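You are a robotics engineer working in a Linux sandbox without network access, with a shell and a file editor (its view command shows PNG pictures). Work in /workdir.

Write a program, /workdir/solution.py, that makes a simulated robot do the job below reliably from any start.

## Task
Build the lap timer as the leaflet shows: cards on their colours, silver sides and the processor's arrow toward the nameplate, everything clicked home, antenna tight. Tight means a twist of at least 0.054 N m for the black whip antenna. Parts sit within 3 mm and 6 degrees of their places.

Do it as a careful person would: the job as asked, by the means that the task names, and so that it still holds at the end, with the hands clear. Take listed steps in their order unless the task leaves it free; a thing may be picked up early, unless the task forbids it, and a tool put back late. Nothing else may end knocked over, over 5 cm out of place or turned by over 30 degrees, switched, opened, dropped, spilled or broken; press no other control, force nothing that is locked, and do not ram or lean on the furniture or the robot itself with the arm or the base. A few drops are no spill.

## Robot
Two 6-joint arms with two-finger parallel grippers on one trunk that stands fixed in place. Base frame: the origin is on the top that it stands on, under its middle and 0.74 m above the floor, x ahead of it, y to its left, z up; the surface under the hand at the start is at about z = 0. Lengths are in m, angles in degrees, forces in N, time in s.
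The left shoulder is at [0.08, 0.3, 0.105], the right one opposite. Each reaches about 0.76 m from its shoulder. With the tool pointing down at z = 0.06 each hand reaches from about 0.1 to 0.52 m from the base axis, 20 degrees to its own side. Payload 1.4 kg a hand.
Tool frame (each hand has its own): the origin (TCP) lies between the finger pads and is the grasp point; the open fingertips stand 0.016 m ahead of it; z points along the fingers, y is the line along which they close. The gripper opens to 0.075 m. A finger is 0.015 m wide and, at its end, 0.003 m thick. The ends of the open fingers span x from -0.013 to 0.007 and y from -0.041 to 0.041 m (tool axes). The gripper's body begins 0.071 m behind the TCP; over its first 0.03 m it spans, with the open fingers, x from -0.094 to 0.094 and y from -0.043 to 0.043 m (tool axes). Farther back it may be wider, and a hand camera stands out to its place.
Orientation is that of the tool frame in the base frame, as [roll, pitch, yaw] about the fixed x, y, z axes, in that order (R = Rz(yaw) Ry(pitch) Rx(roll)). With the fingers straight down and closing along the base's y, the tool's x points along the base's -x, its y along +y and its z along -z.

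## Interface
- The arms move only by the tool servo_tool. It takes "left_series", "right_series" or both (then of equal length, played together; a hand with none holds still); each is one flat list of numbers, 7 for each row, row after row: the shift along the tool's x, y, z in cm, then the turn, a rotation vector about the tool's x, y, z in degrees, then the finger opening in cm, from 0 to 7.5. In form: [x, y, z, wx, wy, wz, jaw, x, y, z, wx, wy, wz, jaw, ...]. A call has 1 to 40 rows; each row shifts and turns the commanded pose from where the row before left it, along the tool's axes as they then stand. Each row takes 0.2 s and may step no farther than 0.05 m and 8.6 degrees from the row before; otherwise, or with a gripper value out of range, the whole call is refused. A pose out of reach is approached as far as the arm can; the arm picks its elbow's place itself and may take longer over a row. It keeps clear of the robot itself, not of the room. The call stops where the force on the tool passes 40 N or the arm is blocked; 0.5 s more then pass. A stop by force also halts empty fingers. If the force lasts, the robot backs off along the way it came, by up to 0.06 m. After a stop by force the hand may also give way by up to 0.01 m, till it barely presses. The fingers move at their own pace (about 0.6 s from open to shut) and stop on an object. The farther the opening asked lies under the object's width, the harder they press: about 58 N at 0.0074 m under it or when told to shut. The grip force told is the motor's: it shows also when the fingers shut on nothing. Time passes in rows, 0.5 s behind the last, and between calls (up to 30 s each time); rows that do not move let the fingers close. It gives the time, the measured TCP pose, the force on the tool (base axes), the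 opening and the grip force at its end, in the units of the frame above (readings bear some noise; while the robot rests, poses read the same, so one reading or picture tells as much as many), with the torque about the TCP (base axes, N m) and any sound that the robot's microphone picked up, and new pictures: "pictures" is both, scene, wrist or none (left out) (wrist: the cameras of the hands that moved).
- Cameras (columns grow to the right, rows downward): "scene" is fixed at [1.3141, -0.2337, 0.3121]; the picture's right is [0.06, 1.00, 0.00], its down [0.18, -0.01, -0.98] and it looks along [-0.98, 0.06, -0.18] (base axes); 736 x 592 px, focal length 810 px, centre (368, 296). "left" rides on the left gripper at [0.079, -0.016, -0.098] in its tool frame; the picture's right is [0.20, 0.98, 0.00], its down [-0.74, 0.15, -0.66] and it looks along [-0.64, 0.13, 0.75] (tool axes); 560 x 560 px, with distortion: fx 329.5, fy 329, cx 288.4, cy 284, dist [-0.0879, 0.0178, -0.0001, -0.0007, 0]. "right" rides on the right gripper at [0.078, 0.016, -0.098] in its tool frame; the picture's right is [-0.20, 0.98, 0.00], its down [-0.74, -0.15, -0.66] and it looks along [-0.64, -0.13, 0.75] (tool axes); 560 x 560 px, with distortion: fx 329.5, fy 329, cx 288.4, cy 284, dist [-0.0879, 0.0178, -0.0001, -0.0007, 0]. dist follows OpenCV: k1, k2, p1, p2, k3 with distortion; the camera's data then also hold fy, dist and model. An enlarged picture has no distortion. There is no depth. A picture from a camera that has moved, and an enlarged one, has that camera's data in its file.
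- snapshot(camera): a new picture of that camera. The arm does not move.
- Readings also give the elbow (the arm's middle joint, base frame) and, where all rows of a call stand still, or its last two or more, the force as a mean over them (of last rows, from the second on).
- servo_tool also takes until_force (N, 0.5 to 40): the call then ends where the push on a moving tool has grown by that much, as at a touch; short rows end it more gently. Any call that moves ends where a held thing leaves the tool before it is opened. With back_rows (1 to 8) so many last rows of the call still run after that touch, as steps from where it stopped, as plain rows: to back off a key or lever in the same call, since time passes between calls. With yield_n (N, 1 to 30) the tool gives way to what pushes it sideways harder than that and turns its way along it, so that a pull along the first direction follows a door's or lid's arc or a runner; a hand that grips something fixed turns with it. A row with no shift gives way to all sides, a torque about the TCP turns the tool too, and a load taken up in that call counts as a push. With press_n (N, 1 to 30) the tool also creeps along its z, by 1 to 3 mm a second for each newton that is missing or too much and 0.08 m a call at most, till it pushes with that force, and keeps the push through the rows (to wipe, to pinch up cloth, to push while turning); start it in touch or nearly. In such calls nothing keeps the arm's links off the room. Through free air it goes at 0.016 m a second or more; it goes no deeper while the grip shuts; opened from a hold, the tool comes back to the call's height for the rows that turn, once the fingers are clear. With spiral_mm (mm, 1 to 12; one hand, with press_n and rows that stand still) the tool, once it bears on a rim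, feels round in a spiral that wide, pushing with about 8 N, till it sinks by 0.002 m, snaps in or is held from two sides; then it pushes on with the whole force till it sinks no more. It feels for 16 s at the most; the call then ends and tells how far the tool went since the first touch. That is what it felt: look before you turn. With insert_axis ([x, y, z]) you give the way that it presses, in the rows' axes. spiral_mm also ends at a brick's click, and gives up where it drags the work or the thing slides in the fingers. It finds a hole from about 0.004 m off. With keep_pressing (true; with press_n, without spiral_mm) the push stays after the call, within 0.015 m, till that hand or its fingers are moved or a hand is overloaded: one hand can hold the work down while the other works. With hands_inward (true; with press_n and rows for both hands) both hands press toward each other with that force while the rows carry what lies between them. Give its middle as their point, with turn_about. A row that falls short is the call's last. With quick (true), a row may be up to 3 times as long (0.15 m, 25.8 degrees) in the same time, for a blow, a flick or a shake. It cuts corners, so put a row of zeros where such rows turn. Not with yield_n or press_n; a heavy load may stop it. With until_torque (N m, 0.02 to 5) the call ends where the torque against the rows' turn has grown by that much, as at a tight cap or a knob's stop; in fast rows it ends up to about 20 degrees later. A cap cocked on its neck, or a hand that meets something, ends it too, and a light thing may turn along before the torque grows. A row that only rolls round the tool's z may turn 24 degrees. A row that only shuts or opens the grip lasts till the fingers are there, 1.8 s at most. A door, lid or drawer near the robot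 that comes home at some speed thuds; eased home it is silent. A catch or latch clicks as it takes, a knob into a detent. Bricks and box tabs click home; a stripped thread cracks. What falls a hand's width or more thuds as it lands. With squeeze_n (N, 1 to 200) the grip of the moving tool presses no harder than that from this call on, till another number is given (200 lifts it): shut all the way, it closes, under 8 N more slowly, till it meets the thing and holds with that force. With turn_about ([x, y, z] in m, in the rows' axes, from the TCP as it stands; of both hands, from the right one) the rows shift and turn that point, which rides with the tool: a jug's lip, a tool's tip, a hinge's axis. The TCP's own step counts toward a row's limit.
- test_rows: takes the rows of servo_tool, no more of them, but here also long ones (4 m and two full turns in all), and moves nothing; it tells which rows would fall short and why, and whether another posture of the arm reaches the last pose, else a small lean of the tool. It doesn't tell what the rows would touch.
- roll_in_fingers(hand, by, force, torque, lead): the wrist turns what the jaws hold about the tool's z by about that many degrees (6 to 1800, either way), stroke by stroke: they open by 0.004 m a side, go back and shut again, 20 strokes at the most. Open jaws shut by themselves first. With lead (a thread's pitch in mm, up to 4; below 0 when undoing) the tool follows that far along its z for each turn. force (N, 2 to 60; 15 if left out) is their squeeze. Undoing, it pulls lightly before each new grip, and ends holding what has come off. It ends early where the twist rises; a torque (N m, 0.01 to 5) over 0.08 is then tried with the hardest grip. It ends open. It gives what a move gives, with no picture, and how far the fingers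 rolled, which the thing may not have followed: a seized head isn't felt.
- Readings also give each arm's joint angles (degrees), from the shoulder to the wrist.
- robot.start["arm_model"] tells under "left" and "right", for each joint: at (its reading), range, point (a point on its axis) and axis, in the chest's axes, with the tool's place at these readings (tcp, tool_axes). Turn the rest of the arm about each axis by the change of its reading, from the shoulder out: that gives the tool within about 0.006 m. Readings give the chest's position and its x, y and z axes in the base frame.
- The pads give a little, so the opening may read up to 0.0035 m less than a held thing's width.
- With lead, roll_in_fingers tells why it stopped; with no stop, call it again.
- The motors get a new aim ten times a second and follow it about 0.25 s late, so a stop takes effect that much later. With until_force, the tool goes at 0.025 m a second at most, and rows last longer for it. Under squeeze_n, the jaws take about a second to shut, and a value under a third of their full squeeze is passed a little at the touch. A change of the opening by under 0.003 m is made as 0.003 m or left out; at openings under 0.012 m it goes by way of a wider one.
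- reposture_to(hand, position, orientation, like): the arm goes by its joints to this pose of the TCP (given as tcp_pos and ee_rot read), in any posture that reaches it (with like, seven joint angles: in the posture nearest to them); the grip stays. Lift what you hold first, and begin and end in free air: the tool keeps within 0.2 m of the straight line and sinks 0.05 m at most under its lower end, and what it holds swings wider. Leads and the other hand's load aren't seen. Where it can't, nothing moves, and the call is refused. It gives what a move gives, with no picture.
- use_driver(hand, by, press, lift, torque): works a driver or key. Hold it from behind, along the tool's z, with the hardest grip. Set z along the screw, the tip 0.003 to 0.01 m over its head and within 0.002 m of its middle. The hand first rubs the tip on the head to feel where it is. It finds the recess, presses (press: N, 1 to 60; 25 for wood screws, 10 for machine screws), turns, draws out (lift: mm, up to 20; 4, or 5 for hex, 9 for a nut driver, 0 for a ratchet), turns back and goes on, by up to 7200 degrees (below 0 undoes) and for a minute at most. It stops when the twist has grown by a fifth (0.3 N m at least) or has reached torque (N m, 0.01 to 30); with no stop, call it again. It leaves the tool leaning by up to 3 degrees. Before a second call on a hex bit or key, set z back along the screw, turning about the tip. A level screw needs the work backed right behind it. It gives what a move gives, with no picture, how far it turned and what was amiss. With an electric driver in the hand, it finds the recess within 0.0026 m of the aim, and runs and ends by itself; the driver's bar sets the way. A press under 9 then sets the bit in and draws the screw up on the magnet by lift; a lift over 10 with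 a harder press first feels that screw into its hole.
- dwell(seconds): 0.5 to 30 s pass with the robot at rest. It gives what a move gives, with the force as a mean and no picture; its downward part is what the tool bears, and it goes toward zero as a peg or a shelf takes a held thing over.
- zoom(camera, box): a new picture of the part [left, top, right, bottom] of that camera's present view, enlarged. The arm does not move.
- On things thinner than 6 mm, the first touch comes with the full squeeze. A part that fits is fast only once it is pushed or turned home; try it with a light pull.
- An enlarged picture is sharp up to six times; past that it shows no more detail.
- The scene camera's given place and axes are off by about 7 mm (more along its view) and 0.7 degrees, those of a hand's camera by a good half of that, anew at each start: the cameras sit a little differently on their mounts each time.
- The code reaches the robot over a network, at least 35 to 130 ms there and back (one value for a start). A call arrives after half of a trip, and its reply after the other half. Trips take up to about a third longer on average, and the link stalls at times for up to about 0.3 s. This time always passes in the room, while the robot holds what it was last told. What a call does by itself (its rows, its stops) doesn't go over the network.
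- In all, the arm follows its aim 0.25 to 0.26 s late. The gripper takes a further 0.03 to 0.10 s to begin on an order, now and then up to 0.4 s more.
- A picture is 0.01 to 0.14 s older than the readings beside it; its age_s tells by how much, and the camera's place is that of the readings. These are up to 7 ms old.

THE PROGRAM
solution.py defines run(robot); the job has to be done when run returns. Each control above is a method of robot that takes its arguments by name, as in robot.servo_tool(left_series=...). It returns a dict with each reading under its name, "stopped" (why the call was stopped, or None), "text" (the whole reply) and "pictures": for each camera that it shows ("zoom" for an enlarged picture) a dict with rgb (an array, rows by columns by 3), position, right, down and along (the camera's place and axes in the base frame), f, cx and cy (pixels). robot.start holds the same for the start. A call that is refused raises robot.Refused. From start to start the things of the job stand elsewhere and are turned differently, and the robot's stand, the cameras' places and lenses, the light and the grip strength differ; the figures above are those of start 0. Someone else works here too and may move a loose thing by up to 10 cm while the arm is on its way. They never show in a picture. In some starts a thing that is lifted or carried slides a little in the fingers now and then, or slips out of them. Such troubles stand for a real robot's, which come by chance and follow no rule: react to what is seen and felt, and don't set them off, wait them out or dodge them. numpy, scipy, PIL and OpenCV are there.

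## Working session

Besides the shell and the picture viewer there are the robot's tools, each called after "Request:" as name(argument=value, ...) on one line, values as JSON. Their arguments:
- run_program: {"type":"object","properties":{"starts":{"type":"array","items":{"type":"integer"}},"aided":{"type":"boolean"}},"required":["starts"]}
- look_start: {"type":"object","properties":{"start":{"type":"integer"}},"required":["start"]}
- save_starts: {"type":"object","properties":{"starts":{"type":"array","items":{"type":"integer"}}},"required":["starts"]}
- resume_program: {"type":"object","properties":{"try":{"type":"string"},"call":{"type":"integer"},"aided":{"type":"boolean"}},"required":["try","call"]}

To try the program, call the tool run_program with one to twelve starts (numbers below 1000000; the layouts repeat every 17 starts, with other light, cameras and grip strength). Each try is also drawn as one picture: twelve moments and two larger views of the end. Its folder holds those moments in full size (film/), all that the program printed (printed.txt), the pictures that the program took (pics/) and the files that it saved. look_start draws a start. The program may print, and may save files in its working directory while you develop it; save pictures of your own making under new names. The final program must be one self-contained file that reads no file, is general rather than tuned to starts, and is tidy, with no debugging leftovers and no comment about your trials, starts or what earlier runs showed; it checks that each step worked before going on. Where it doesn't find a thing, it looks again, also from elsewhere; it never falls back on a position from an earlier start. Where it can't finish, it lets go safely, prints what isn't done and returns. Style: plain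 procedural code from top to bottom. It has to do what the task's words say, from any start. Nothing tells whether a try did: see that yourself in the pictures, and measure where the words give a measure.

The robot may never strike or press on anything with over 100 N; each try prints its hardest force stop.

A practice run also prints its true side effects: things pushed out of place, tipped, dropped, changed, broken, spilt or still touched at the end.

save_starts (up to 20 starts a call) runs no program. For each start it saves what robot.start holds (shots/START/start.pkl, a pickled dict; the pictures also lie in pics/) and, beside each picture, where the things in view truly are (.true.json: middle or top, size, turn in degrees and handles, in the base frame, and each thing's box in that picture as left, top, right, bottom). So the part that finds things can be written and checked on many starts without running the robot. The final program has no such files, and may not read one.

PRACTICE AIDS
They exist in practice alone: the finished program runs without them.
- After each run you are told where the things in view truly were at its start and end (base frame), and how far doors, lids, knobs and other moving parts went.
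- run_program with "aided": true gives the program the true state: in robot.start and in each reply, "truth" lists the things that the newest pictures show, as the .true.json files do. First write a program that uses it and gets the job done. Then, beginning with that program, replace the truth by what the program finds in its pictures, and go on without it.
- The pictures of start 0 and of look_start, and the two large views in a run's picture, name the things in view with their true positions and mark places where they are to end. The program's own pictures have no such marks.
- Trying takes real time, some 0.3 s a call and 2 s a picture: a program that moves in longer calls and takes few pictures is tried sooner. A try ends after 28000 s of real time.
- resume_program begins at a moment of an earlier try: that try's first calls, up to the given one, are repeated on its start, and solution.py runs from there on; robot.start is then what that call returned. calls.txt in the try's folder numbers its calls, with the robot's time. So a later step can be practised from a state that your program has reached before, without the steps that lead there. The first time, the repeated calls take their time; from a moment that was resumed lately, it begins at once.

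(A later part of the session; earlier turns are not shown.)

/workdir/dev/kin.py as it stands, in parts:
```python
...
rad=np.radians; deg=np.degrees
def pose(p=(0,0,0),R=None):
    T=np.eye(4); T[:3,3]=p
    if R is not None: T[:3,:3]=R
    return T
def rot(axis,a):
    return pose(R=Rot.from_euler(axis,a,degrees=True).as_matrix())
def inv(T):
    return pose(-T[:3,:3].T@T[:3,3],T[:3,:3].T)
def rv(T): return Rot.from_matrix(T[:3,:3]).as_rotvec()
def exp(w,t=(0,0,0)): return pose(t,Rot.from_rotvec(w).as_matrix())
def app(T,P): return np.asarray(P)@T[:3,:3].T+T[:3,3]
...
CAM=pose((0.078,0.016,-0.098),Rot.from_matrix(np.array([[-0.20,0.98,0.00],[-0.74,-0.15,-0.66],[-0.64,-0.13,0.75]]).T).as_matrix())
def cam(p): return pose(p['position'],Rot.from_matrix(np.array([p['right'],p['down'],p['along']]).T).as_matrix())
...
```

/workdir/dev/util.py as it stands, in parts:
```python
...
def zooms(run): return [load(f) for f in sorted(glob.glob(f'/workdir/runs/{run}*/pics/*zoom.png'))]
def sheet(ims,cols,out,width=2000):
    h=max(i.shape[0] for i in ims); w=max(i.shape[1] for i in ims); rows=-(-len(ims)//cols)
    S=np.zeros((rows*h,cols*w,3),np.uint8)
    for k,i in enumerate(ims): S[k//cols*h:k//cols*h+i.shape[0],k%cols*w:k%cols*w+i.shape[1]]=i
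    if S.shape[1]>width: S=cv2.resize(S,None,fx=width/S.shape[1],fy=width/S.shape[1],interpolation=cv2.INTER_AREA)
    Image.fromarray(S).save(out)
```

View /workdir/pics/a.png

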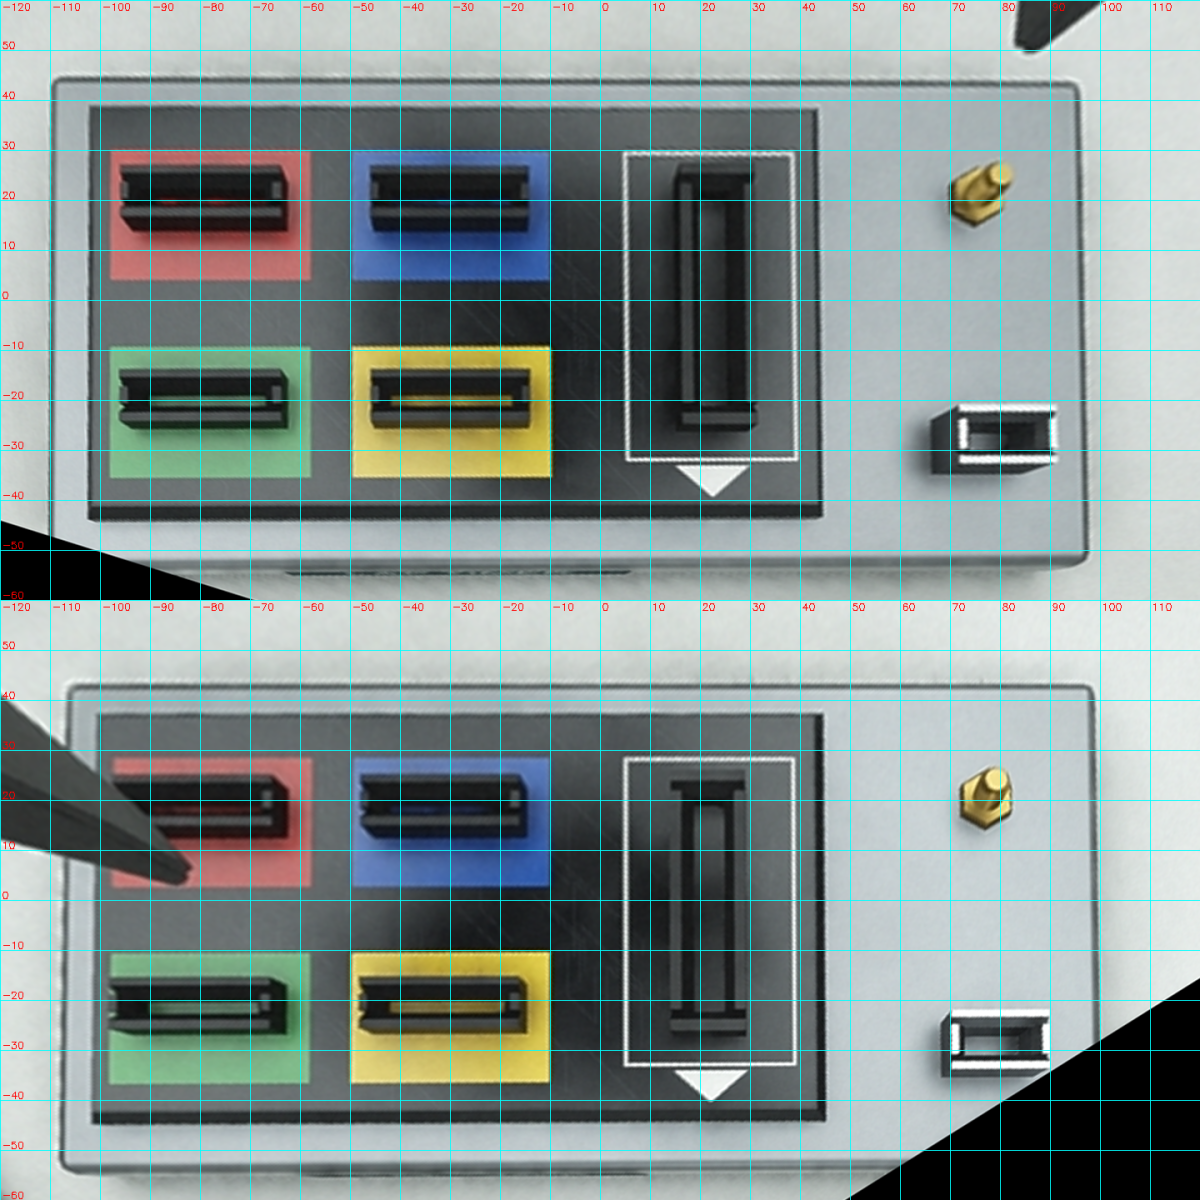

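```bash
cd /workdir/dev; cat > vis.py <<'E'
from kin import *
from itertools import product
from scipy.spatial import ConvexHull
HUES={'red':(-2,13,.22),'orange':(19,10,.3),'yellow':(47,14,.25),'green':(130,28,.17),'teal':(184,16,.2),'blue':(220,15,.27),'purple':(270,24,.22)}
GREYS={'black':0,'dark':0.5,'grey':2,'table':3,'white':3}
def solid(points,paint):
    points=np.array(points,float)/1000
    planes=np.unique(ConvexHull(points).equations.round(7),axis=0)
    return dict(points=points,planes=planes,paint=paint)
def block(centre,size,z,paint,bevel=0.0):
    mid=np.array([*centre,(z[0]+z[1])/2]); half=np.array([*size,z[1]-z[0]])/2
    cuts=bevel*(1-np.eye(3)) if bevel else np.zeros((1,3))
    return solid([mid+(half-c)*s for s in product((-1,1),repeat=3) for c in cuts],paint)
def cone(centre,radii,z,paint,n=16):
    a=np.arange(n)*2*np.pi/n
    return solid([(centre[0]+r*np.cos(t),centre[1]+r*np.sin(t),h) for r,h in zip(radii,z) for t in a],paint)
def decal(xy,z,paint): return solid([(x,y,h) for x,y in xy for h in (z-0.02,z+0.03)],paint)
def prepare(p):
    rgb=p['rgb'].astype(np.float32)
    px=rgb[::4,::4].reshape(-1,3); v=px.mean(1)
    pale=px[(np.ptp(px,axis=1)<0.25*v)&(v>0.7*np.percentile(v,97))&(px.max(1)<253)]
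    white=np.median(pale,0) if len(pale)>200 else np.full(3,200.)
    rgb=cv2.GaussianBlur(rgb*(white.mean()/white).astype(np.float32),(0,0),0.7)
    hue=cv2.cvtColor(rgb,cv2.COLOR_RGB2HSV)[...,0]; top=rgb.max(2); sat=(top-rgb.min(2))/(top+20)
    maps={k:np.clip((sat-s)/0.1+0.5,0,1)*np.clip((w-np.abs((hue-h+180)%360-180))/5+0.5,0,1) for k,(h,w,s) in HUES.items()}
    maps['light']=np.log((rgb.mean(2)+10)/(white.mean()+10))
    return dict(p,rgb=rgb,maps=maps,cam=cam(p),c=np.array([p['cx'],p['cy']]),white=white)
def project(v,P): return P[...,:2]/P[...,2:]*v['f']+v['c']
def cast(v,scene,px):
    d=np.c_[(px-v['c'])/v['f'],np.ones(len(px))]
    depth=np.full(len(px),np.inf); hit=np.full(len(px),-1)
    for i,(M,s) in enumerate(scene):
        n=s['planes'][:,:3]@M[:3,:3].T; off=s['planes'][:,3]-n@M[:3,3]
        den=d@n.T; t=-off/np.where(den==0,1e-12,den)
        near=np.where(den<0,t,0).max(1); far=np.where(den>=0,t,np.inf).min(1)
        m=(near<far)&(near<depth); depth[m]=near[m]; hit[m]=i
    return hit,depth
def outline(v,T,solids,others=(),step=5):
    C=inv(v['cam']); scene=[(C@T,s) for s in solids]+[(C@U,s) for U,ss in others for s in ss]
    idx=[];N=[];P=[]
    for i,s in enumerate(solids):
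        Q=app(C@T,s['points'])
        if Q[:,2].min()<0.01 or s['paint'] is None: continue
        u=project(v,Q); h=cv2.convexHull(u.astype(np.float32),returnPoints=False)[:,0]
        a=h; b=np.roll(h,-1); e=u[b]-u[a]; L=np.hypot(*e.T); cum=np.r_[0,np.cumsum(L)]
        at=np.arange(step/2,cum[-1],step); k=np.searchsorted(cum,at)-1; t=(at-cum[k])/L[k]
        t=t*Q[a[k],2]/(t*Q[a[k],2]+(1-t)*Q[b[k],2])
        P.append(s['points'][a[k]]*(1-t[:,None])+s['points'][b[k]]*t[:,None]); N.append(e[k][:,::-1]*(1,-1)/L[k,None])
        idx.append(np.c_[np.full(len(k),i),a[k],b[k],t])
    if not P: return None
    P=np.vstack(P);N=np.vstack(N);idx=np.vstack(idx); Q=app(C@T,P); u=project(v,Q)
    m=((u>4)&(u<np.array(v['rgb'].shape[1::-1])-5)).all(1); P,N,idx,Q,u=P[m],N[m],idx[m],Q[m],u[m]
    paints=np.array([s['paint'] or 'hidden' for M,s in scene]+['table'])
    hin,din=cast(v,scene,u-1.5*N); hout,dout=cast(v,scene,u+2.5*N)
    own=paints[idx[:,0].astype(int)]; out=paints[hout]
    m=(paints[hin]==own)&(out!=own)&(dout>Q[:,2]*(1-6/v['f'])-0.001)&(din>Q[:,2]-0.03)&((hin==idx[:,0])|(din>Q[:,2]-0.002))
    cue=[];sign=[]
    for a,b in zip(own,out):
        if a in HUES: cue.append(a); sign.append(1)
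        elif b in HUES: cue.append(b); sign.append(-1)
        else:
            d=GREYS.get(a,np.nan)-GREYS.get(b,np.nan); cue.append('light'); sign.append(2*np.sign(d) if abs(d)>=0.5 else 0)
    cue=np.array(cue); sign=np.array(sign,float); m&=sign!=0
    return dict(P=P[m],N=N[m],u=u[m],cue=cue[m],sign=sign[m],idx=idx[m])
def measure(v,o,reach):
    k=np.arange(-reach-4,reach+5); g=(o['u'][:,None]+o['N'][:,None]*k[:,None]).astype(np.float32)
    prof=np.zeros(g.shape[:2])
    for c in set(o['cue']):
        m=o['cue']==c; prof[m]=cv2.remap(v['maps'][c],g[m],None,cv2.INTER_LINEAR,borderMode=cv2.BORDER_REPLICATE)*o['sign'][m,None]
    stepv=((prof[:,:-4]+prof[:,1:-3]-prof[:,3:-1]-prof[:,4:])/2)[:,2:-2]
    best=np.argmax(np.tanh(stepv)*(1-0.4*(k[4:-4]/reach)**2),1); r=np.arange(len(best))
    rgb=cv2.remap(v['rgb'],g,None,cv2.INTER_LINEAR,borderMode=cv2.BORDER_REPLICATE)[r[:,None],best[:,None]+np.arange(1,8)]
    d=rgb[:,0]-rgb[:,-1]; al=np.clip(((rgb-rgb[:,-1:])*d[:,None]).sum(2)/((d*d).sum(1)[:,None]+1e-3),0,1)
    gr=np.maximum(al[:,:-1]-al[:,1:],0)**2+1e-9
    return best-reach+gr@(np.arange(6)-2.5)/gr.sum(1),stepv[r,best]>0.3
def fit(views,T,solids,sigma,others=(),reaches=(24,12,6,3),pivot=(0,0,0),prior=None):
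    """sigma: (3 shifts m, 3 turns deg) in the part's axes"""
    T0=T if prior is None else prior; W=1/np.r_[sigma[:3],rad(sigma[3:])]; piv=pose(pivot)
    for reach in reaches:
        found=[];total=0
        for v in views:
            o=outline(v,T,solids,others)
            if o is None or not len(o['P']): continue
            d,good=measure(v,o,reach); total+=len(d)
            found.append((v,o['P'][good],o['N'][good],((o['u']*o['N']).sum(1)+d)[good]))
        if sum(len(f[1]) for f in found)<12: return T,0.0,np.eye(6)
        for it in range(6):
            J=[];r=[]
            for v,P,N,goal in found:
                M=inv(v['cam'])@T; Q=app(M,P)
                g=(np.c_[N,-(N*Q[:,:2]).sum(1)/Q[:,2]]*v['f']/Q[:,2:])@M[:3,:3]
                J.append(np.c_[g,np.cross(P-pivot,g)]); r.append(goal-(project(v,Q)*N).sum(1))
            J=np.vstack(J); r=np.concatenate(r)
            s=max(0.6,np.median(np.abs(r))*1.2); w=1/(1+(r/s)**2)**2/(3*s)**2
            D=inv(T@piv)@T0@piv; H=(J.T*w)@J+np.diag(W*W)
            x=np.linalg.solve(H,(J.T*w)@r+W*W*np.r_[D[:3,3],rv(D)])
            T=T@piv@exp(x[3:],x[:3])@inv(piv)
    return T,float((np.abs(r)<1.5).sum()/total),np.linalg.inv(H)
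def draw(v,T,solids,others=(),scale=1,im=None):
    if im is None: im=cv2.resize(np.clip(v['rgb'],0,255).astype(np.uint8),None,fx=scale,fy=scale,interpolation=cv2.INTER_CUBIC)
    o=outline(v,T,solids,others,step=3)
    if o is not None and len(o['P']):
        d,g=measure(v,o,3)
        for u,dd,gg in zip(o['u'],d,g):
            cv2.circle(im,tuple(np.round(((u+0.5)*scale-0.5)*16).astype(int)),10,(0,255,255) if gg and abs(dd)<1.5 else (255,0,255),-1,cv2.LINE_AA,4)
    return im
E
cat > calib.py <<'E'
from vis import *; from util import *
from scipy.optimize import least_squares
def bundle(make,par,free,groups,rounds=(8,4,3,3),others=None,sig=None):
    """groups: list of [views,T]; make(par,k)->solids"""
    for reach in rounds:
        obs=[]
        for k,(vs,T) in enumerate(groups):
            S=make(par,k)
            for v in vs:
                o=outline(v,T,S,others(k) if others else ()); d,g=measure(v,o,reach)
                obs.append((k,v,o['idx'][g],o['N'][g],((o['u']*o['N']).sum(1)+d)[g]))
        def pts(par):
            out=[];cache={}
            for k,v,idx,N,goal in obs:
                if k not in cache:
                    S=make(par,k); cache[k]=(np.vstack([s['points'] for s in S]),np.r_[0,np.cumsum([len(s['points']) for s in S])])
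                A,off=cache[k]; i=off[idx[:,0].astype(int)]; t=idx[:,3:]
                out.append(A[i+idx[:,1].astype(int)]*(1-t)+A[i+idx[:,2].astype(int)]*t)
            return out
        P0=pts(par); dP=[[(a-b)/0.01 for a,b in zip(pts(dict(par,**{f:par[f]+0.01})),P0)] for f in free]
        nf=len(free)
        def res(x):
            r=[]
            for j,(k,v,idx,N,goal) in enumerate(obs):
                P=P0[j]+sum(x[i]*dP[i][j] for i in range(nf)); y=x[nf+6*k:nf+6*k+6]
                r.append((project(v,app(inv(v['cam'])@groups[k][1]@exp(y[3:]/100,y[:3]/1000),P))*N).sum(1)-goal)
            return np.concatenate(r+[x[:nf]*0.3,(x[nf:].reshape(-1,6)*(sig if sig is not None else 0.01)).ravel()])
        s=least_squares(res,np.zeros(nf+6*len(groups)),loss='cauchy',f_scale=0.7,max_nfev=15)
        for i,f in enumerate(free): par[f]+=s.x[i]
        for k,g in enumerate(groups): y=s.x[nf+6*k:nf+6*k+6]; g[1]=g[1]@exp(y[3:]/100,y[:3]/1000)
    sd=np.sqrt(np.diag(np.linalg.inv(s.jac.T@s.jac)))
    print('med',np.median(np.abs(s.fun)),len(s.fun)); print({f:(round(float(par[f]),2),round(float(sd[i]),2)) for i,f in enumerate(free)})
    return par
E
cat > m2.py <<'E'
from calib import *
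np.set_printoptions(precision=2,suppress=True)
Z=[prepare(p) for p in zooms('005')[:11]]; B=pose((0.288,-0.185,0))@rot('z',-114)
par=dict(h0=14,h1=19,px=-25,pw=146,pd=81,ch=1,x0=-74,x1=-26,ya=19.5,yb=-19.5,w=40,d=26,sy=0,sw=31,sd=9,sh=7,cx=26,ow=34,oy0=-30,oy1=31,ty0=-31,ty1=-37,tw=7.5,stx=80,sty=22,sr=3.1,st=30,hr=6,hh=2,ux=80,uy=-27,uw=18,ud=10,uh=26,kw=14,kd=50,ky=0,kh=6)
def make(p,k=0):
    g=type('o',(),p)
    S=[block((0,0),(210,100),(0,g.h0),'grey',1.2),solid([(g.px+sx*(g.pw/2-c),sy*(g.pd/2-c),z) for sx in(-1,1) for sy in (-1,1) for c,z in ((0,g.h0),(0,g.h1-g.ch*1.5),(g.ch,g.h1))],'dark')]
    for c,x,y in (('red',g.x0,g.ya),('blue',g.x1,g.ya),('green',g.x0,g.yb),('yellow',g.x1,g.yb)):
        S+=[block((x,y),(g.w,g.d),(g.h1-.02,g.h1+.03),c),block((x,y+g.sy),(g.sw,g.sd),(g.h1,g.h1+g.sh),'black')]
    S+=[decal([(g.cx-g.tw,g.ty0),(g.cx+g.tw,g.ty0),(g.cx,g.ty1)],g.h1,'white')]
    S+=[block((g.cx,g.ky),(g.kw,g.kd),(g.h1,g.h1+g.kh),'black')]
    S+=[cone((g.stx,g.sty),(g.sr,g.sr),(g.h0,g.st),'yellow'),cone((g.stx,g.sty),(g.hr,g.hr),(g.h0,g.h0+g.hh),'yellow',6)]
    S+=[block((g.ux,g.uy),(g.uw,g.ud),(g.h0,g.uh),'black')]
    return S
G=[]
for v in Z:
    T,q,C=fit([v],B,make(par),np.array([.01,.01,.01,3,3,3]),reaches=(40,24,12,6,3)); G.append([[v],T]); D=inv(B)@T; print(q,D[:3,3]*1000,deg(rv(D)))
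par=bundle(make,par,[k for k in par if k not in('h1','ow','oy0','oy1')],G)
for (v,),T in G:
    E=inv(v['cam'])@B@inv(T)@v['cam']; E=CAM@E@inv(CAM); print('tool err',E[:3,3]*1000,deg(rv(E)))
sheet([draw(G[i][0][0],G[i][1],make(par),scale=1.2) for i in (1,2,5,6,7,10)],3,'/workdir/pics/a.png')
E
time python3 m2.py
```

```text
0.5870098039215687 [-3.42 -1.93  3.3 ] [-0.74  2.38  0.31]
0.6576381365113759 [-3.81 -2.5   0.9 ] [0.92 0.96 0.37]
0.6625155666251556 [-3.43 -3.91  1.02] [-0.68  0.42  0.51]
0.6758720930232558 [-0.94 -3.75  2.5 ] [-1.33 -0.84 -0.03]
0.6172839506172839 [-1.55 -4.28  1.42] [-1.8  -0.95  0.73]
0.38425925925925924 [ 0.42 -3.18  5.43] [-2.09 -1.53  0.44]
0.41983122362869196 [ 0.37 -3.62  4.4 ] [-2.22 -0.59  0.08]
0.4399260628465804 [-2.83 -4.89  6.31] [-4.21  3.24  1.23]
0.3958333333333333 [-0.57 -1.45  1.21] [-0.29  0.93  0.11]
0.47890295358649787 [-3.   -1.81  2.71] [-0.43  0.78  0.01]
0.700374531835206 [-4.44 -1.28  3.65] [-0.82  1.24  0.15]
med 0.13595755712452728 8681
{'h0': (11.04, 0.08), 'px': (-23.02, 0.04), 'pw': (143.21, 0.09), 'pd': (81.05, 0.07), 'ch': (2.03, 0.04), 'x0': (-70.08, 0.05), 'x1': (-23.99, 0.05), 'ya': (17.49, 0.02), 'yb': (-20.61, 0.02), 'w': (38.16, 0.03), 'd': (25.2, 0.02), 'sy': (1.55, 0.01), 'sw': (29.63, 0.04), 'sd': (9.62, 0.02), 'sh': (6.81, 0.05), 'cx': (27.23, 0.06), 'ty0': (-31.09, 0.03), 'ty1': (-36.33, 0.09), 'tw': (6.14, 0.1), 'stx': (81.37, 0.1), 'sty': (24.07, 0.12), 'sr': (2.87, 0.14), 'st': (26.04, 1.42), 'hr': (5.85, 0.1), 'hh': (1.58, 0.45), 'ux': (81.15, 0.07), 'uy': (-26.29, 0.05), 'uw': (18.19, 0.1), 'ud': (10.44, 0.07), 'uh': (20.77, 0.29), 'kw': (13.29, 0.06), 'kd': (49.27, 0.11), 'ky': (-0.73, 0.06), 'kh': (4.32, 0.15)}
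tool err [-3.5  -2.48  6.38] [-0.11 -1.21  0.26]
tool err [-1.76 -4.13  6.7 ] [ 0.69 -1.26  0.33]
tool err [ 0.35 -3.4   5.75] [ 1.3  -0.32  0.34]
tool err [ 1.53 -1.03  5.47] [1.38 0.15 0.08]
tool err [1.86 1.4  4.9 ] [1.3  1.33 0.23]
tool err [ 2.52 -0.93  5.54] [1.83 0.08 0.27]
tool err [ 1.76 -0.41  5.47] [ 2.25 -0.19  0.07]
tool err [1.24 0.72 5.02] [2.96 1.64 0.64]
tool err [ 0.12 -2.88  6.17] [ 0.94 -1.54  0.13]
tool err [-0.02 -2.89  6.28] [ 0.96 -1.51  0.05]
tool err [-0.27 -3.24  6.11] [ 1.11 -1.14  0.09]
real	0m30.814s
user	0m36.276s
sys	0m0.624s
```

View /workdir/pics/a.png

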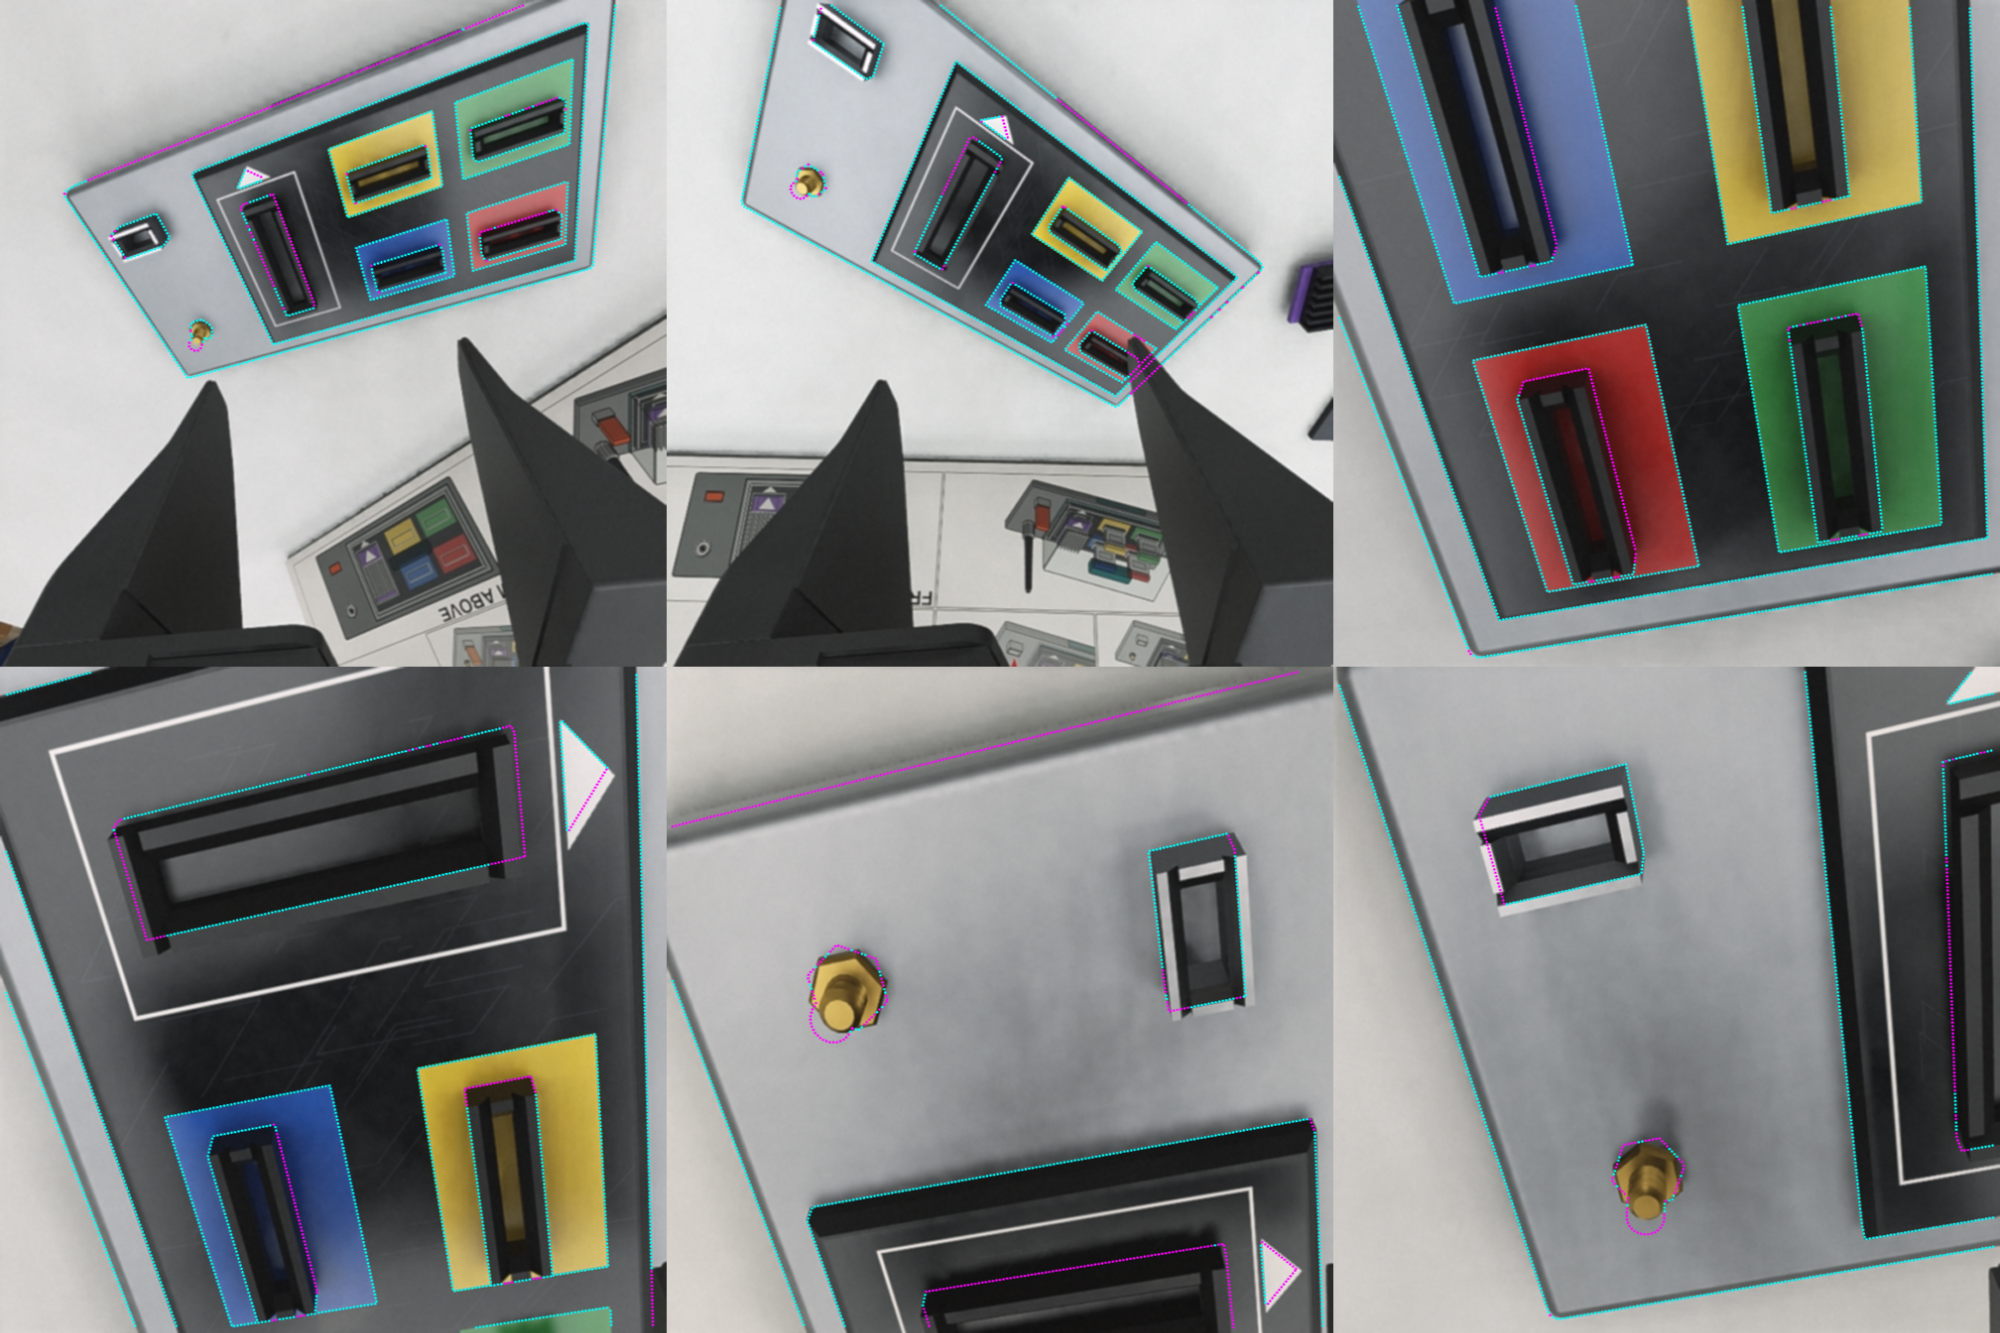

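```bash
cd /workdir/dev; cat > m2.py <<'E'
from calib import *
import pickle
np.set_printoptions(precision=2,suppress=True)
Z=[prepare(p) for p in zooms('005')[:11]]; B=pose((0.288,-0.185,0))@rot('z',-114)
par=dict(h0=16,h1=23,px=-23,pw=143.2,pd=81,ch=2,cz=3,x0=-70,x1=-24,ya=17.5,yb=-20.6,w=38.1,d=25.2,sy=1.5,sw=29.6,sd=9.6,sh=6.8,cx=27,ow=33,oy0=-30.3,oy1=29.5,lw=.6,ty0=-31.2,ty1=-37.5,tw=7.2,stx=81,sty=24,sr=3.1,st=27,hr=5.8,hh=2,ux=81,uy=-26,uw=18,ud=10.4,uh=29,kw=13.3,kd=49,ky=0,kh=7,bv=1.2)
def make(p,k=0):
    g=type('o',(),p)
    S=[block((0,0),(210,100),(0,g.h0),'grey',g.bv),solid([(g.px+sx*(g.pw/2-c),sy*(g.pd/2-c),z) for sx in(-1,1) for sy in (-1,1) for c,z in ((0,g.h0),(0,g.h1-g.cz),(g.ch,g.h1))],'dark')]
    zz=(g.h1-.02,g.h1+.03)
    for c,x,y in (('red',g.x0,g.ya),('blue',g.x1,g.ya),('green',g.x0,g.yb),('yellow',g.x1,g.yb)):
        S+=[block((x,y),(g.w,g.d),zz,c),block((x,y+g.sy),(g.sw,g.sd),(g.h1,g.h1+g.sh),'black')]
    S+=[decal([(g.cx-g.tw,g.ty0),(g.cx+g.tw,g.ty0),(g.cx,g.ty1)],g.h1,'white')]
    S+=[block((g.cx+s*g.ow/2,(g.oy0+g.oy1)/2),(g.lw,g.oy1-g.oy0),zz,'white') for s in (-1,1)]+[block((g.cx,y),(g.ow,g.lw),zz,'white') for y in (g.oy0,g.oy1)]
    S+=[block((g.cx,g.ky),(g.kw,g.kd),(g.h1,g.h1+g.kh),'black')]
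    S+=[cone((g.stx,g.sty),(g.sr,g.sr),(g.h0,g.st),'yellow'),solid([(g.stx+g.hr*np.sin(a),g.sty+g.hr*np.cos(a),z) for a in rad(np.arange(6)*60) for z in (g.h0,g.h0+g.hh)],'yellow')]
    S+=[block((g.ux,g.uy),(g.uw,g.ud),(g.h0,g.uh),'black')]
    return S
if __name__=='__main__':
    G=[]
    for v in Z:
        T,q,C=fit([v],B,make(par),np.array([.01,.01,.01,3,3,3]),reaches=(40,24,12,6,3)); G.append([[v],T])
    par=bundle(make,par,[k for k in par if k not in('h1',)],G,rounds=(12,8,6,3))
    for (v,),T in G:
        E=inv(v['cam'])@B@inv(T)@v['cam']; E=CAM@E@inv(CAM); print('tool err',E[:3,3]*1000,deg(rv(E)))
    pickle.dump([g[1] for g in G],open('g5.pkl','wb'))
    sheet([draw(G[i][0][0],G[i][1],make(par),scale=1.2) for i in (1,2,9,6,7,10)],3,'/workdir/pics/a.png')
E
time python3 m2.py
```

```text
med 0.14587542080852245 9015
{'h0': (15.49, 0.11), 'px': (-22.96, 0.05), 'pw': (143.34, 0.11), 'pd': (81.17, 0.07), 'ch': (2.9, 0.25), 'cz': (3.15, 0.07), 'x0': (-70.04, 0.06), 'x1': (-23.93, 0.06), 'ya': (17.5, 0.02), 'yb': (-20.61, 0.02), 'w': (38.19, 0.04), 'd': (25.21, 0.02), 'sy': (1.55, 0.01), 'sw': (29.61, 0.05), 'sd': (9.63, 0.02), 'sh': (6.82, 0.05), 'cx': (26.25, 0.08), 'ow': (32.63, 0.03), 'oy0': (-29.94, 0.03), 'oy1': (29.81, 0.04), 'lw': (0.63, 0.01), 'ty0': (-31.1, 0.04), 'ty1': (-37.22, 0.09), 'tw': (7.23, 0.11), 'stx': (81.31, 0.1), 'sty': (24.17, 0.08), 'sr': (3.47, 0.17), 'st': (23.95, 0.51), 'hr': (5.8, 0.06), 'hh': (2.46, 0.45), 'ux': (81.36, 0.1), 'uy': (-25.94, 0.07), 'uw': (18.33, 0.1), 'ud': (10.31, 0.07), 'uh': (24.78, 0.32), 'kw': (14.17, 3.33), 'kd': (51.54, 3.33), 'ky': (0.61, 3.33), 'kh': (-0.43, 3.33), 'bv': (1.68, 0.14)}
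tool err [-3.59 -2.51  2.3 ] [-0.11 -1.15  0.24]
tool err [-1.83 -4.23  2.75] [ 0.65 -1.27  0.29]
tool err [ 0.53 -3.61  1.84] [ 1.21 -0.39  0.32]
tool err [ 1.18 -0.72  1.62] [1.55 0.35 0.12]
tool err [2.07 1.14 1.06] [1.17 1.22 0.2 ]
tool err [ 2.59 -0.96  1.45] [1.81 0.09 0.27]
tool err [ 1.76 -0.53  1.34] [ 2.13 -0.07  0.04]
tool err [ 2.26 -0.43  0.82] [2.17 0.85 0.35]
tool err [ 0.11 -2.92  2.11] [ 0.93 -1.49  0.12]
tool err [0.01 0.82 2.27] [ 1.02 -1.51  0.08]
tool err [-2.22  4.85 -3.03] [5.48 1.81 0.92]
real	0m32.392s
user	0m40.685s
sys	0m0.485s
```

View /workdir/pics/a.png

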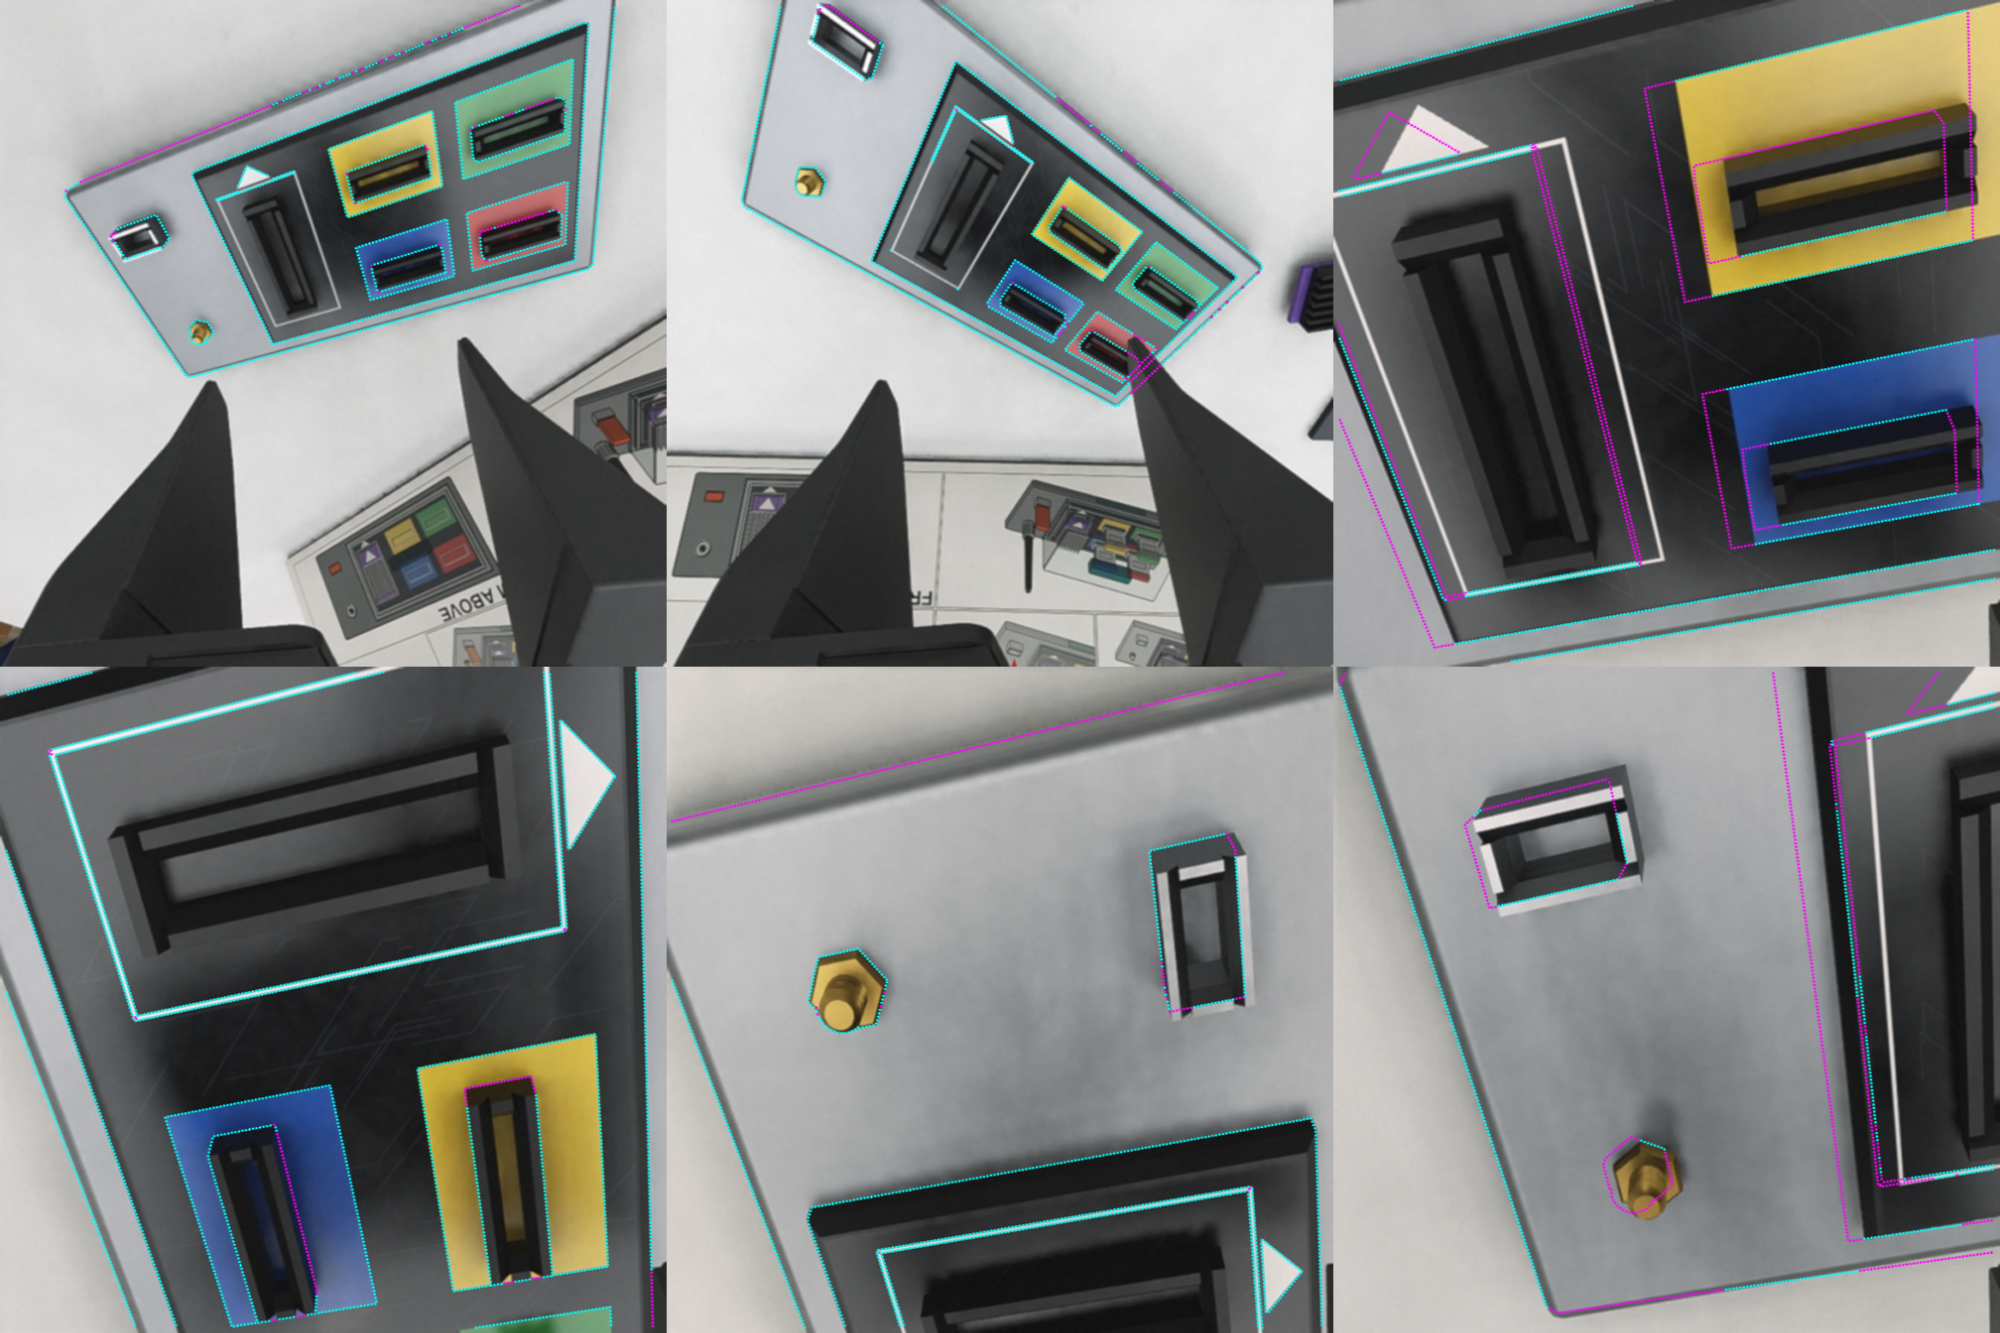

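```bash
cd /workdir/dev; python3 - <<'E'
s=open('vis.py').read()
s=s.replace("s=max(0.6,np.median(np.abs(r))*1.2); w=","s=max(0.6,np.median(np.abs(r))*1.2,reach*0.5*0.7**it*(reach>3)); w=")
s+='''
def slide(v,T,solids,others=(),span=60):
    """shift the part across the view to where its outline fits best"""
    o=outline(v,T,solids,others,step=8)
    if o is None or len(o['P'])<8: return T
    stride=max(2,span//12); k=np.arange(-span,span+1,stride); shifts=np.array(list(product(k,k)))
    score=np.zeros(len(shifts))
    for c in set(o['cue']):
        m=o['cue']==c; blurred=cv2.blur(v['maps'][c],(stride|1,stride|1))
        side=[cv2.remap(blurred,((o['u'][m]+d*o['N'][m])[:,None]+shifts).astype(np.float32),None,cv2.INTER_LINEAR,borderMode=cv2.BORDER_REPLICATE) for d in (-stride,stride)]
        score+=np.tanh((side[0]-side[1])*o['sign'][m,None]).sum(0)
    best=shifts[np.argmax(score*(1-0.1*(shifts**2).sum(1)/span**2))]
    depth=np.median(app(inv(v['cam'])@T,o['P'])[:,2])
    return pose(v['cam'][:3,:2]@best*depth/v['f'])@T
'''
open('vis.py','w').write(s)
s=open('m2.py').read()
s=s.replace("fit([v],B,make","fit([v],slide(v,B,make(par)),make").replace("reaches=(40,24,12,6,3)","reaches=(24,12,6,3)").replace("cx=27,ow=33,oy0=-30.3,oy1=29.5","cx=26,ow=32.6,oy0=-30,oy1=29.8").replace("st=27","st=24.5").replace("uh=29","uh=27").replace("[k for k in par if k not in('h1',)]","[k for k in par if k not in('h1','kw','kd','ky','kh')]").replace("(12,8,6,3)","(6,4,3)")
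open('m2.py','w').write(s)
E
python3 m2.py
cat > m3.py <<'E'
from calib import *
np.set_printoptions(precision=2,suppress=True)
Z=[prepare(p) for p in zooms('006')]
par=dict(cw=28,cd=7.6,cy=0,cz=6,bv=0.7,bw=26,b0=0,b1=3.6,bz=6,sw=24,sz=28.5,ph=5,pb=0.6,sx=0,sy=0,ky=1.5,kw=29.6,kd=9.6,kh=13)
def card(p,c,off=(0,0,0)):
    g=type('o',(),p); x,y,z=off
    return [block((x,y+g.cy),(g.cw,g.cd),(z+36-g.cz,z+36),c,g.bv),block((x,y+(g.b0+g.b1)/2),(g.bw,g.b1-g.b0),(z+g.bz,z+36-g.cz+1),c,g.bv*0.6),block((x,y+(g.b0-g.cd/2)/2),(g.sw,g.b0+g.cd/2),(z+g.bz,z+g.sz),'grey')]
def make(p,k=0):
    g=type('o',(),p)
    S=[block((g.sx,g.sy),(200,40),(0,g.ph),'dark',g.pb)]
    for c,x in (('yellow',-75),('red',-25),('green',25),('blue',75)):
        S+=card(p,c,(x,0,7))+[block((x,g.ky),(g.kw,g.kd),(g.ph,g.kh),'black')]
    return S
B=pose((0.3,-0.203,0))@rot('z',2)
G=[]
for i in (0,2,4,6):
    T,q,C=fit([Z[i]],slide(Z[i],B,make(par)),make(par),np.array([.01,.01,.01,3,3,3])); G.append([[Z[i],Z[i+1]],T]); print(q)
T,q,C=fit([Z[8]],slide(Z[8],B,make(par)),make(par),np.array([.01,.01,.01,2,2,2])); G.append([[Z[8]],T]); print(q)
par=bundle(make,par,[k for k in par if k not in ('cy',)],G,rounds=(12,8,6,3))
for vs,T in G:
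    v=vs[0];E=inv(v['cam'])@B@inv(T)@v['cam']; E=CAM@E@inv(CAM); print('tool err',E[:3,3]*1000,deg(rv(E)))
sheet([draw(G[i][0][-1],G[i][1],make(par),scale=1.2) for i in range(5)]+[draw(G[3][0][0],G[3][1],make(par),scale=1.2)],3,'/workdir/pics/b.png')
E
python3 m3.py
```

```text
med 0.14031923778028954 10188
{'h0': (15.58, 0.08), 'px': (-22.97, 0.04), 'pw': (143.11, 0.08), 'pd': (81.02, 0.05), 'ch': (3.02, 3.33), 'cz': (3.16, 0.06), 'x0': (-69.98, 0.05), 'x1': (-23.95, 0.05), 'ya': (17.47, 0.02), 'yb': (-20.57, 0.02), 'w': (38.11, 0.03), 'd': (25.16, 0.02), 'sy': (1.55, 0.01), 'sw': (29.58, 0.04), 'sd': (9.61, 0.02), 'sh': (6.8, 0.05), 'cx': (26.12, 0.05), 'ow': (32.56, 0.02), 'oy0': (-29.86, 0.03), 'oy1': (29.78, 0.03), 'lw': (0.64, 0.01), 'ty0': (-31.01, 0.03), 'ty1': (-37.13, 0.06), 'tw': (7.2, 0.07), 'stx': (81.21, 0.07), 'sty': (24.15, 0.07), 'sr': (3.41, 0.2), 'st': (24.35, 0.5), 'hr': (5.75, 0.06), 'hh': (2.81, 0.31), 'ux': (81.18, 0.06), 'uy': (-26.08, 0.04), 'uw': (18.37, 0.08), 'ud': (10.98, 0.08), 'uh': (22.99, 0.32), 'bv': (1.96, 0.11)}
tool err [-3.68 -2.4   2.56] [-0.04 -1.14  0.25]
tool err [-1.92 -4.12  2.97] [ 0.7  -1.27  0.3 ]
tool err [ 0.29 -3.32  2.02] [ 1.38 -0.33  0.36]
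tool err [ 0.92 -0.61  1.81] [1.63 0.4  0.14]
tool err [1.84 0.99 1.22] [1.11 1.3  0.17]
tool err [ 2.53 -1.03  1.76] [1.78 0.08 0.26]
tool err [ 1.51 -0.66  1.67] [ 2.05 -0.02  0.03]
tool err [ 2.15 -0.79  1.11] [1.96 0.7  0.26]
tool err [-0.06 -2.99  2.41] [ 0.94 -1.44  0.12]
tool err [-0.23 -2.89  2.54] [ 0.99 -1.42  0.06]
tool err [-0.53 -3.24  2.32] [ 1.1  -0.99  0.09]
0.6732673267326733
0.7242888402625821
0.6660039761431411
0.7047970479704797
0.5991983967935872
med 0.29074090928932605 4175
{'cw': (27.82, 0.04), 'cd': (7.97, 0.03), 'cz': (5.78, 0.05), 'bv': (0.52, 0.04), 'bw': (27.71, 0.04), 'b0': (-0.09, 0.04), 'b1': (3.87, 0.04), 'bz': (6.36, 0.04), 'sw': (25.89, 0.03), 'sz': (28.87, 0.21), 'ph': (6.02, 0.06), 'pb': (1.2, 0.05), 'sx': (0.08, 0.07), 'sy': (-0.24, 0.05), 'ky': (-0.2, 0.05), 'kw': (31.06, 0.03), 'kd': (10.64, 0.04), 'kh': (12.53, 0.12)}
tool err [-2.06  2.68  2.18] [-1.23 -1.58  1.77]
tool err [-5.92  3.77  2.84] [ 0.25 -2.08  1.23]
tool err [-8.29  0.95  3.69] [ 1.63 -1.33  1.39]
tool err [-9.79 -3.38  3.69] [2.31 0.04 1.28]
tool err [-5.98 -0.98  1.08] [ 1.84 -0.68  0.3 ]
```

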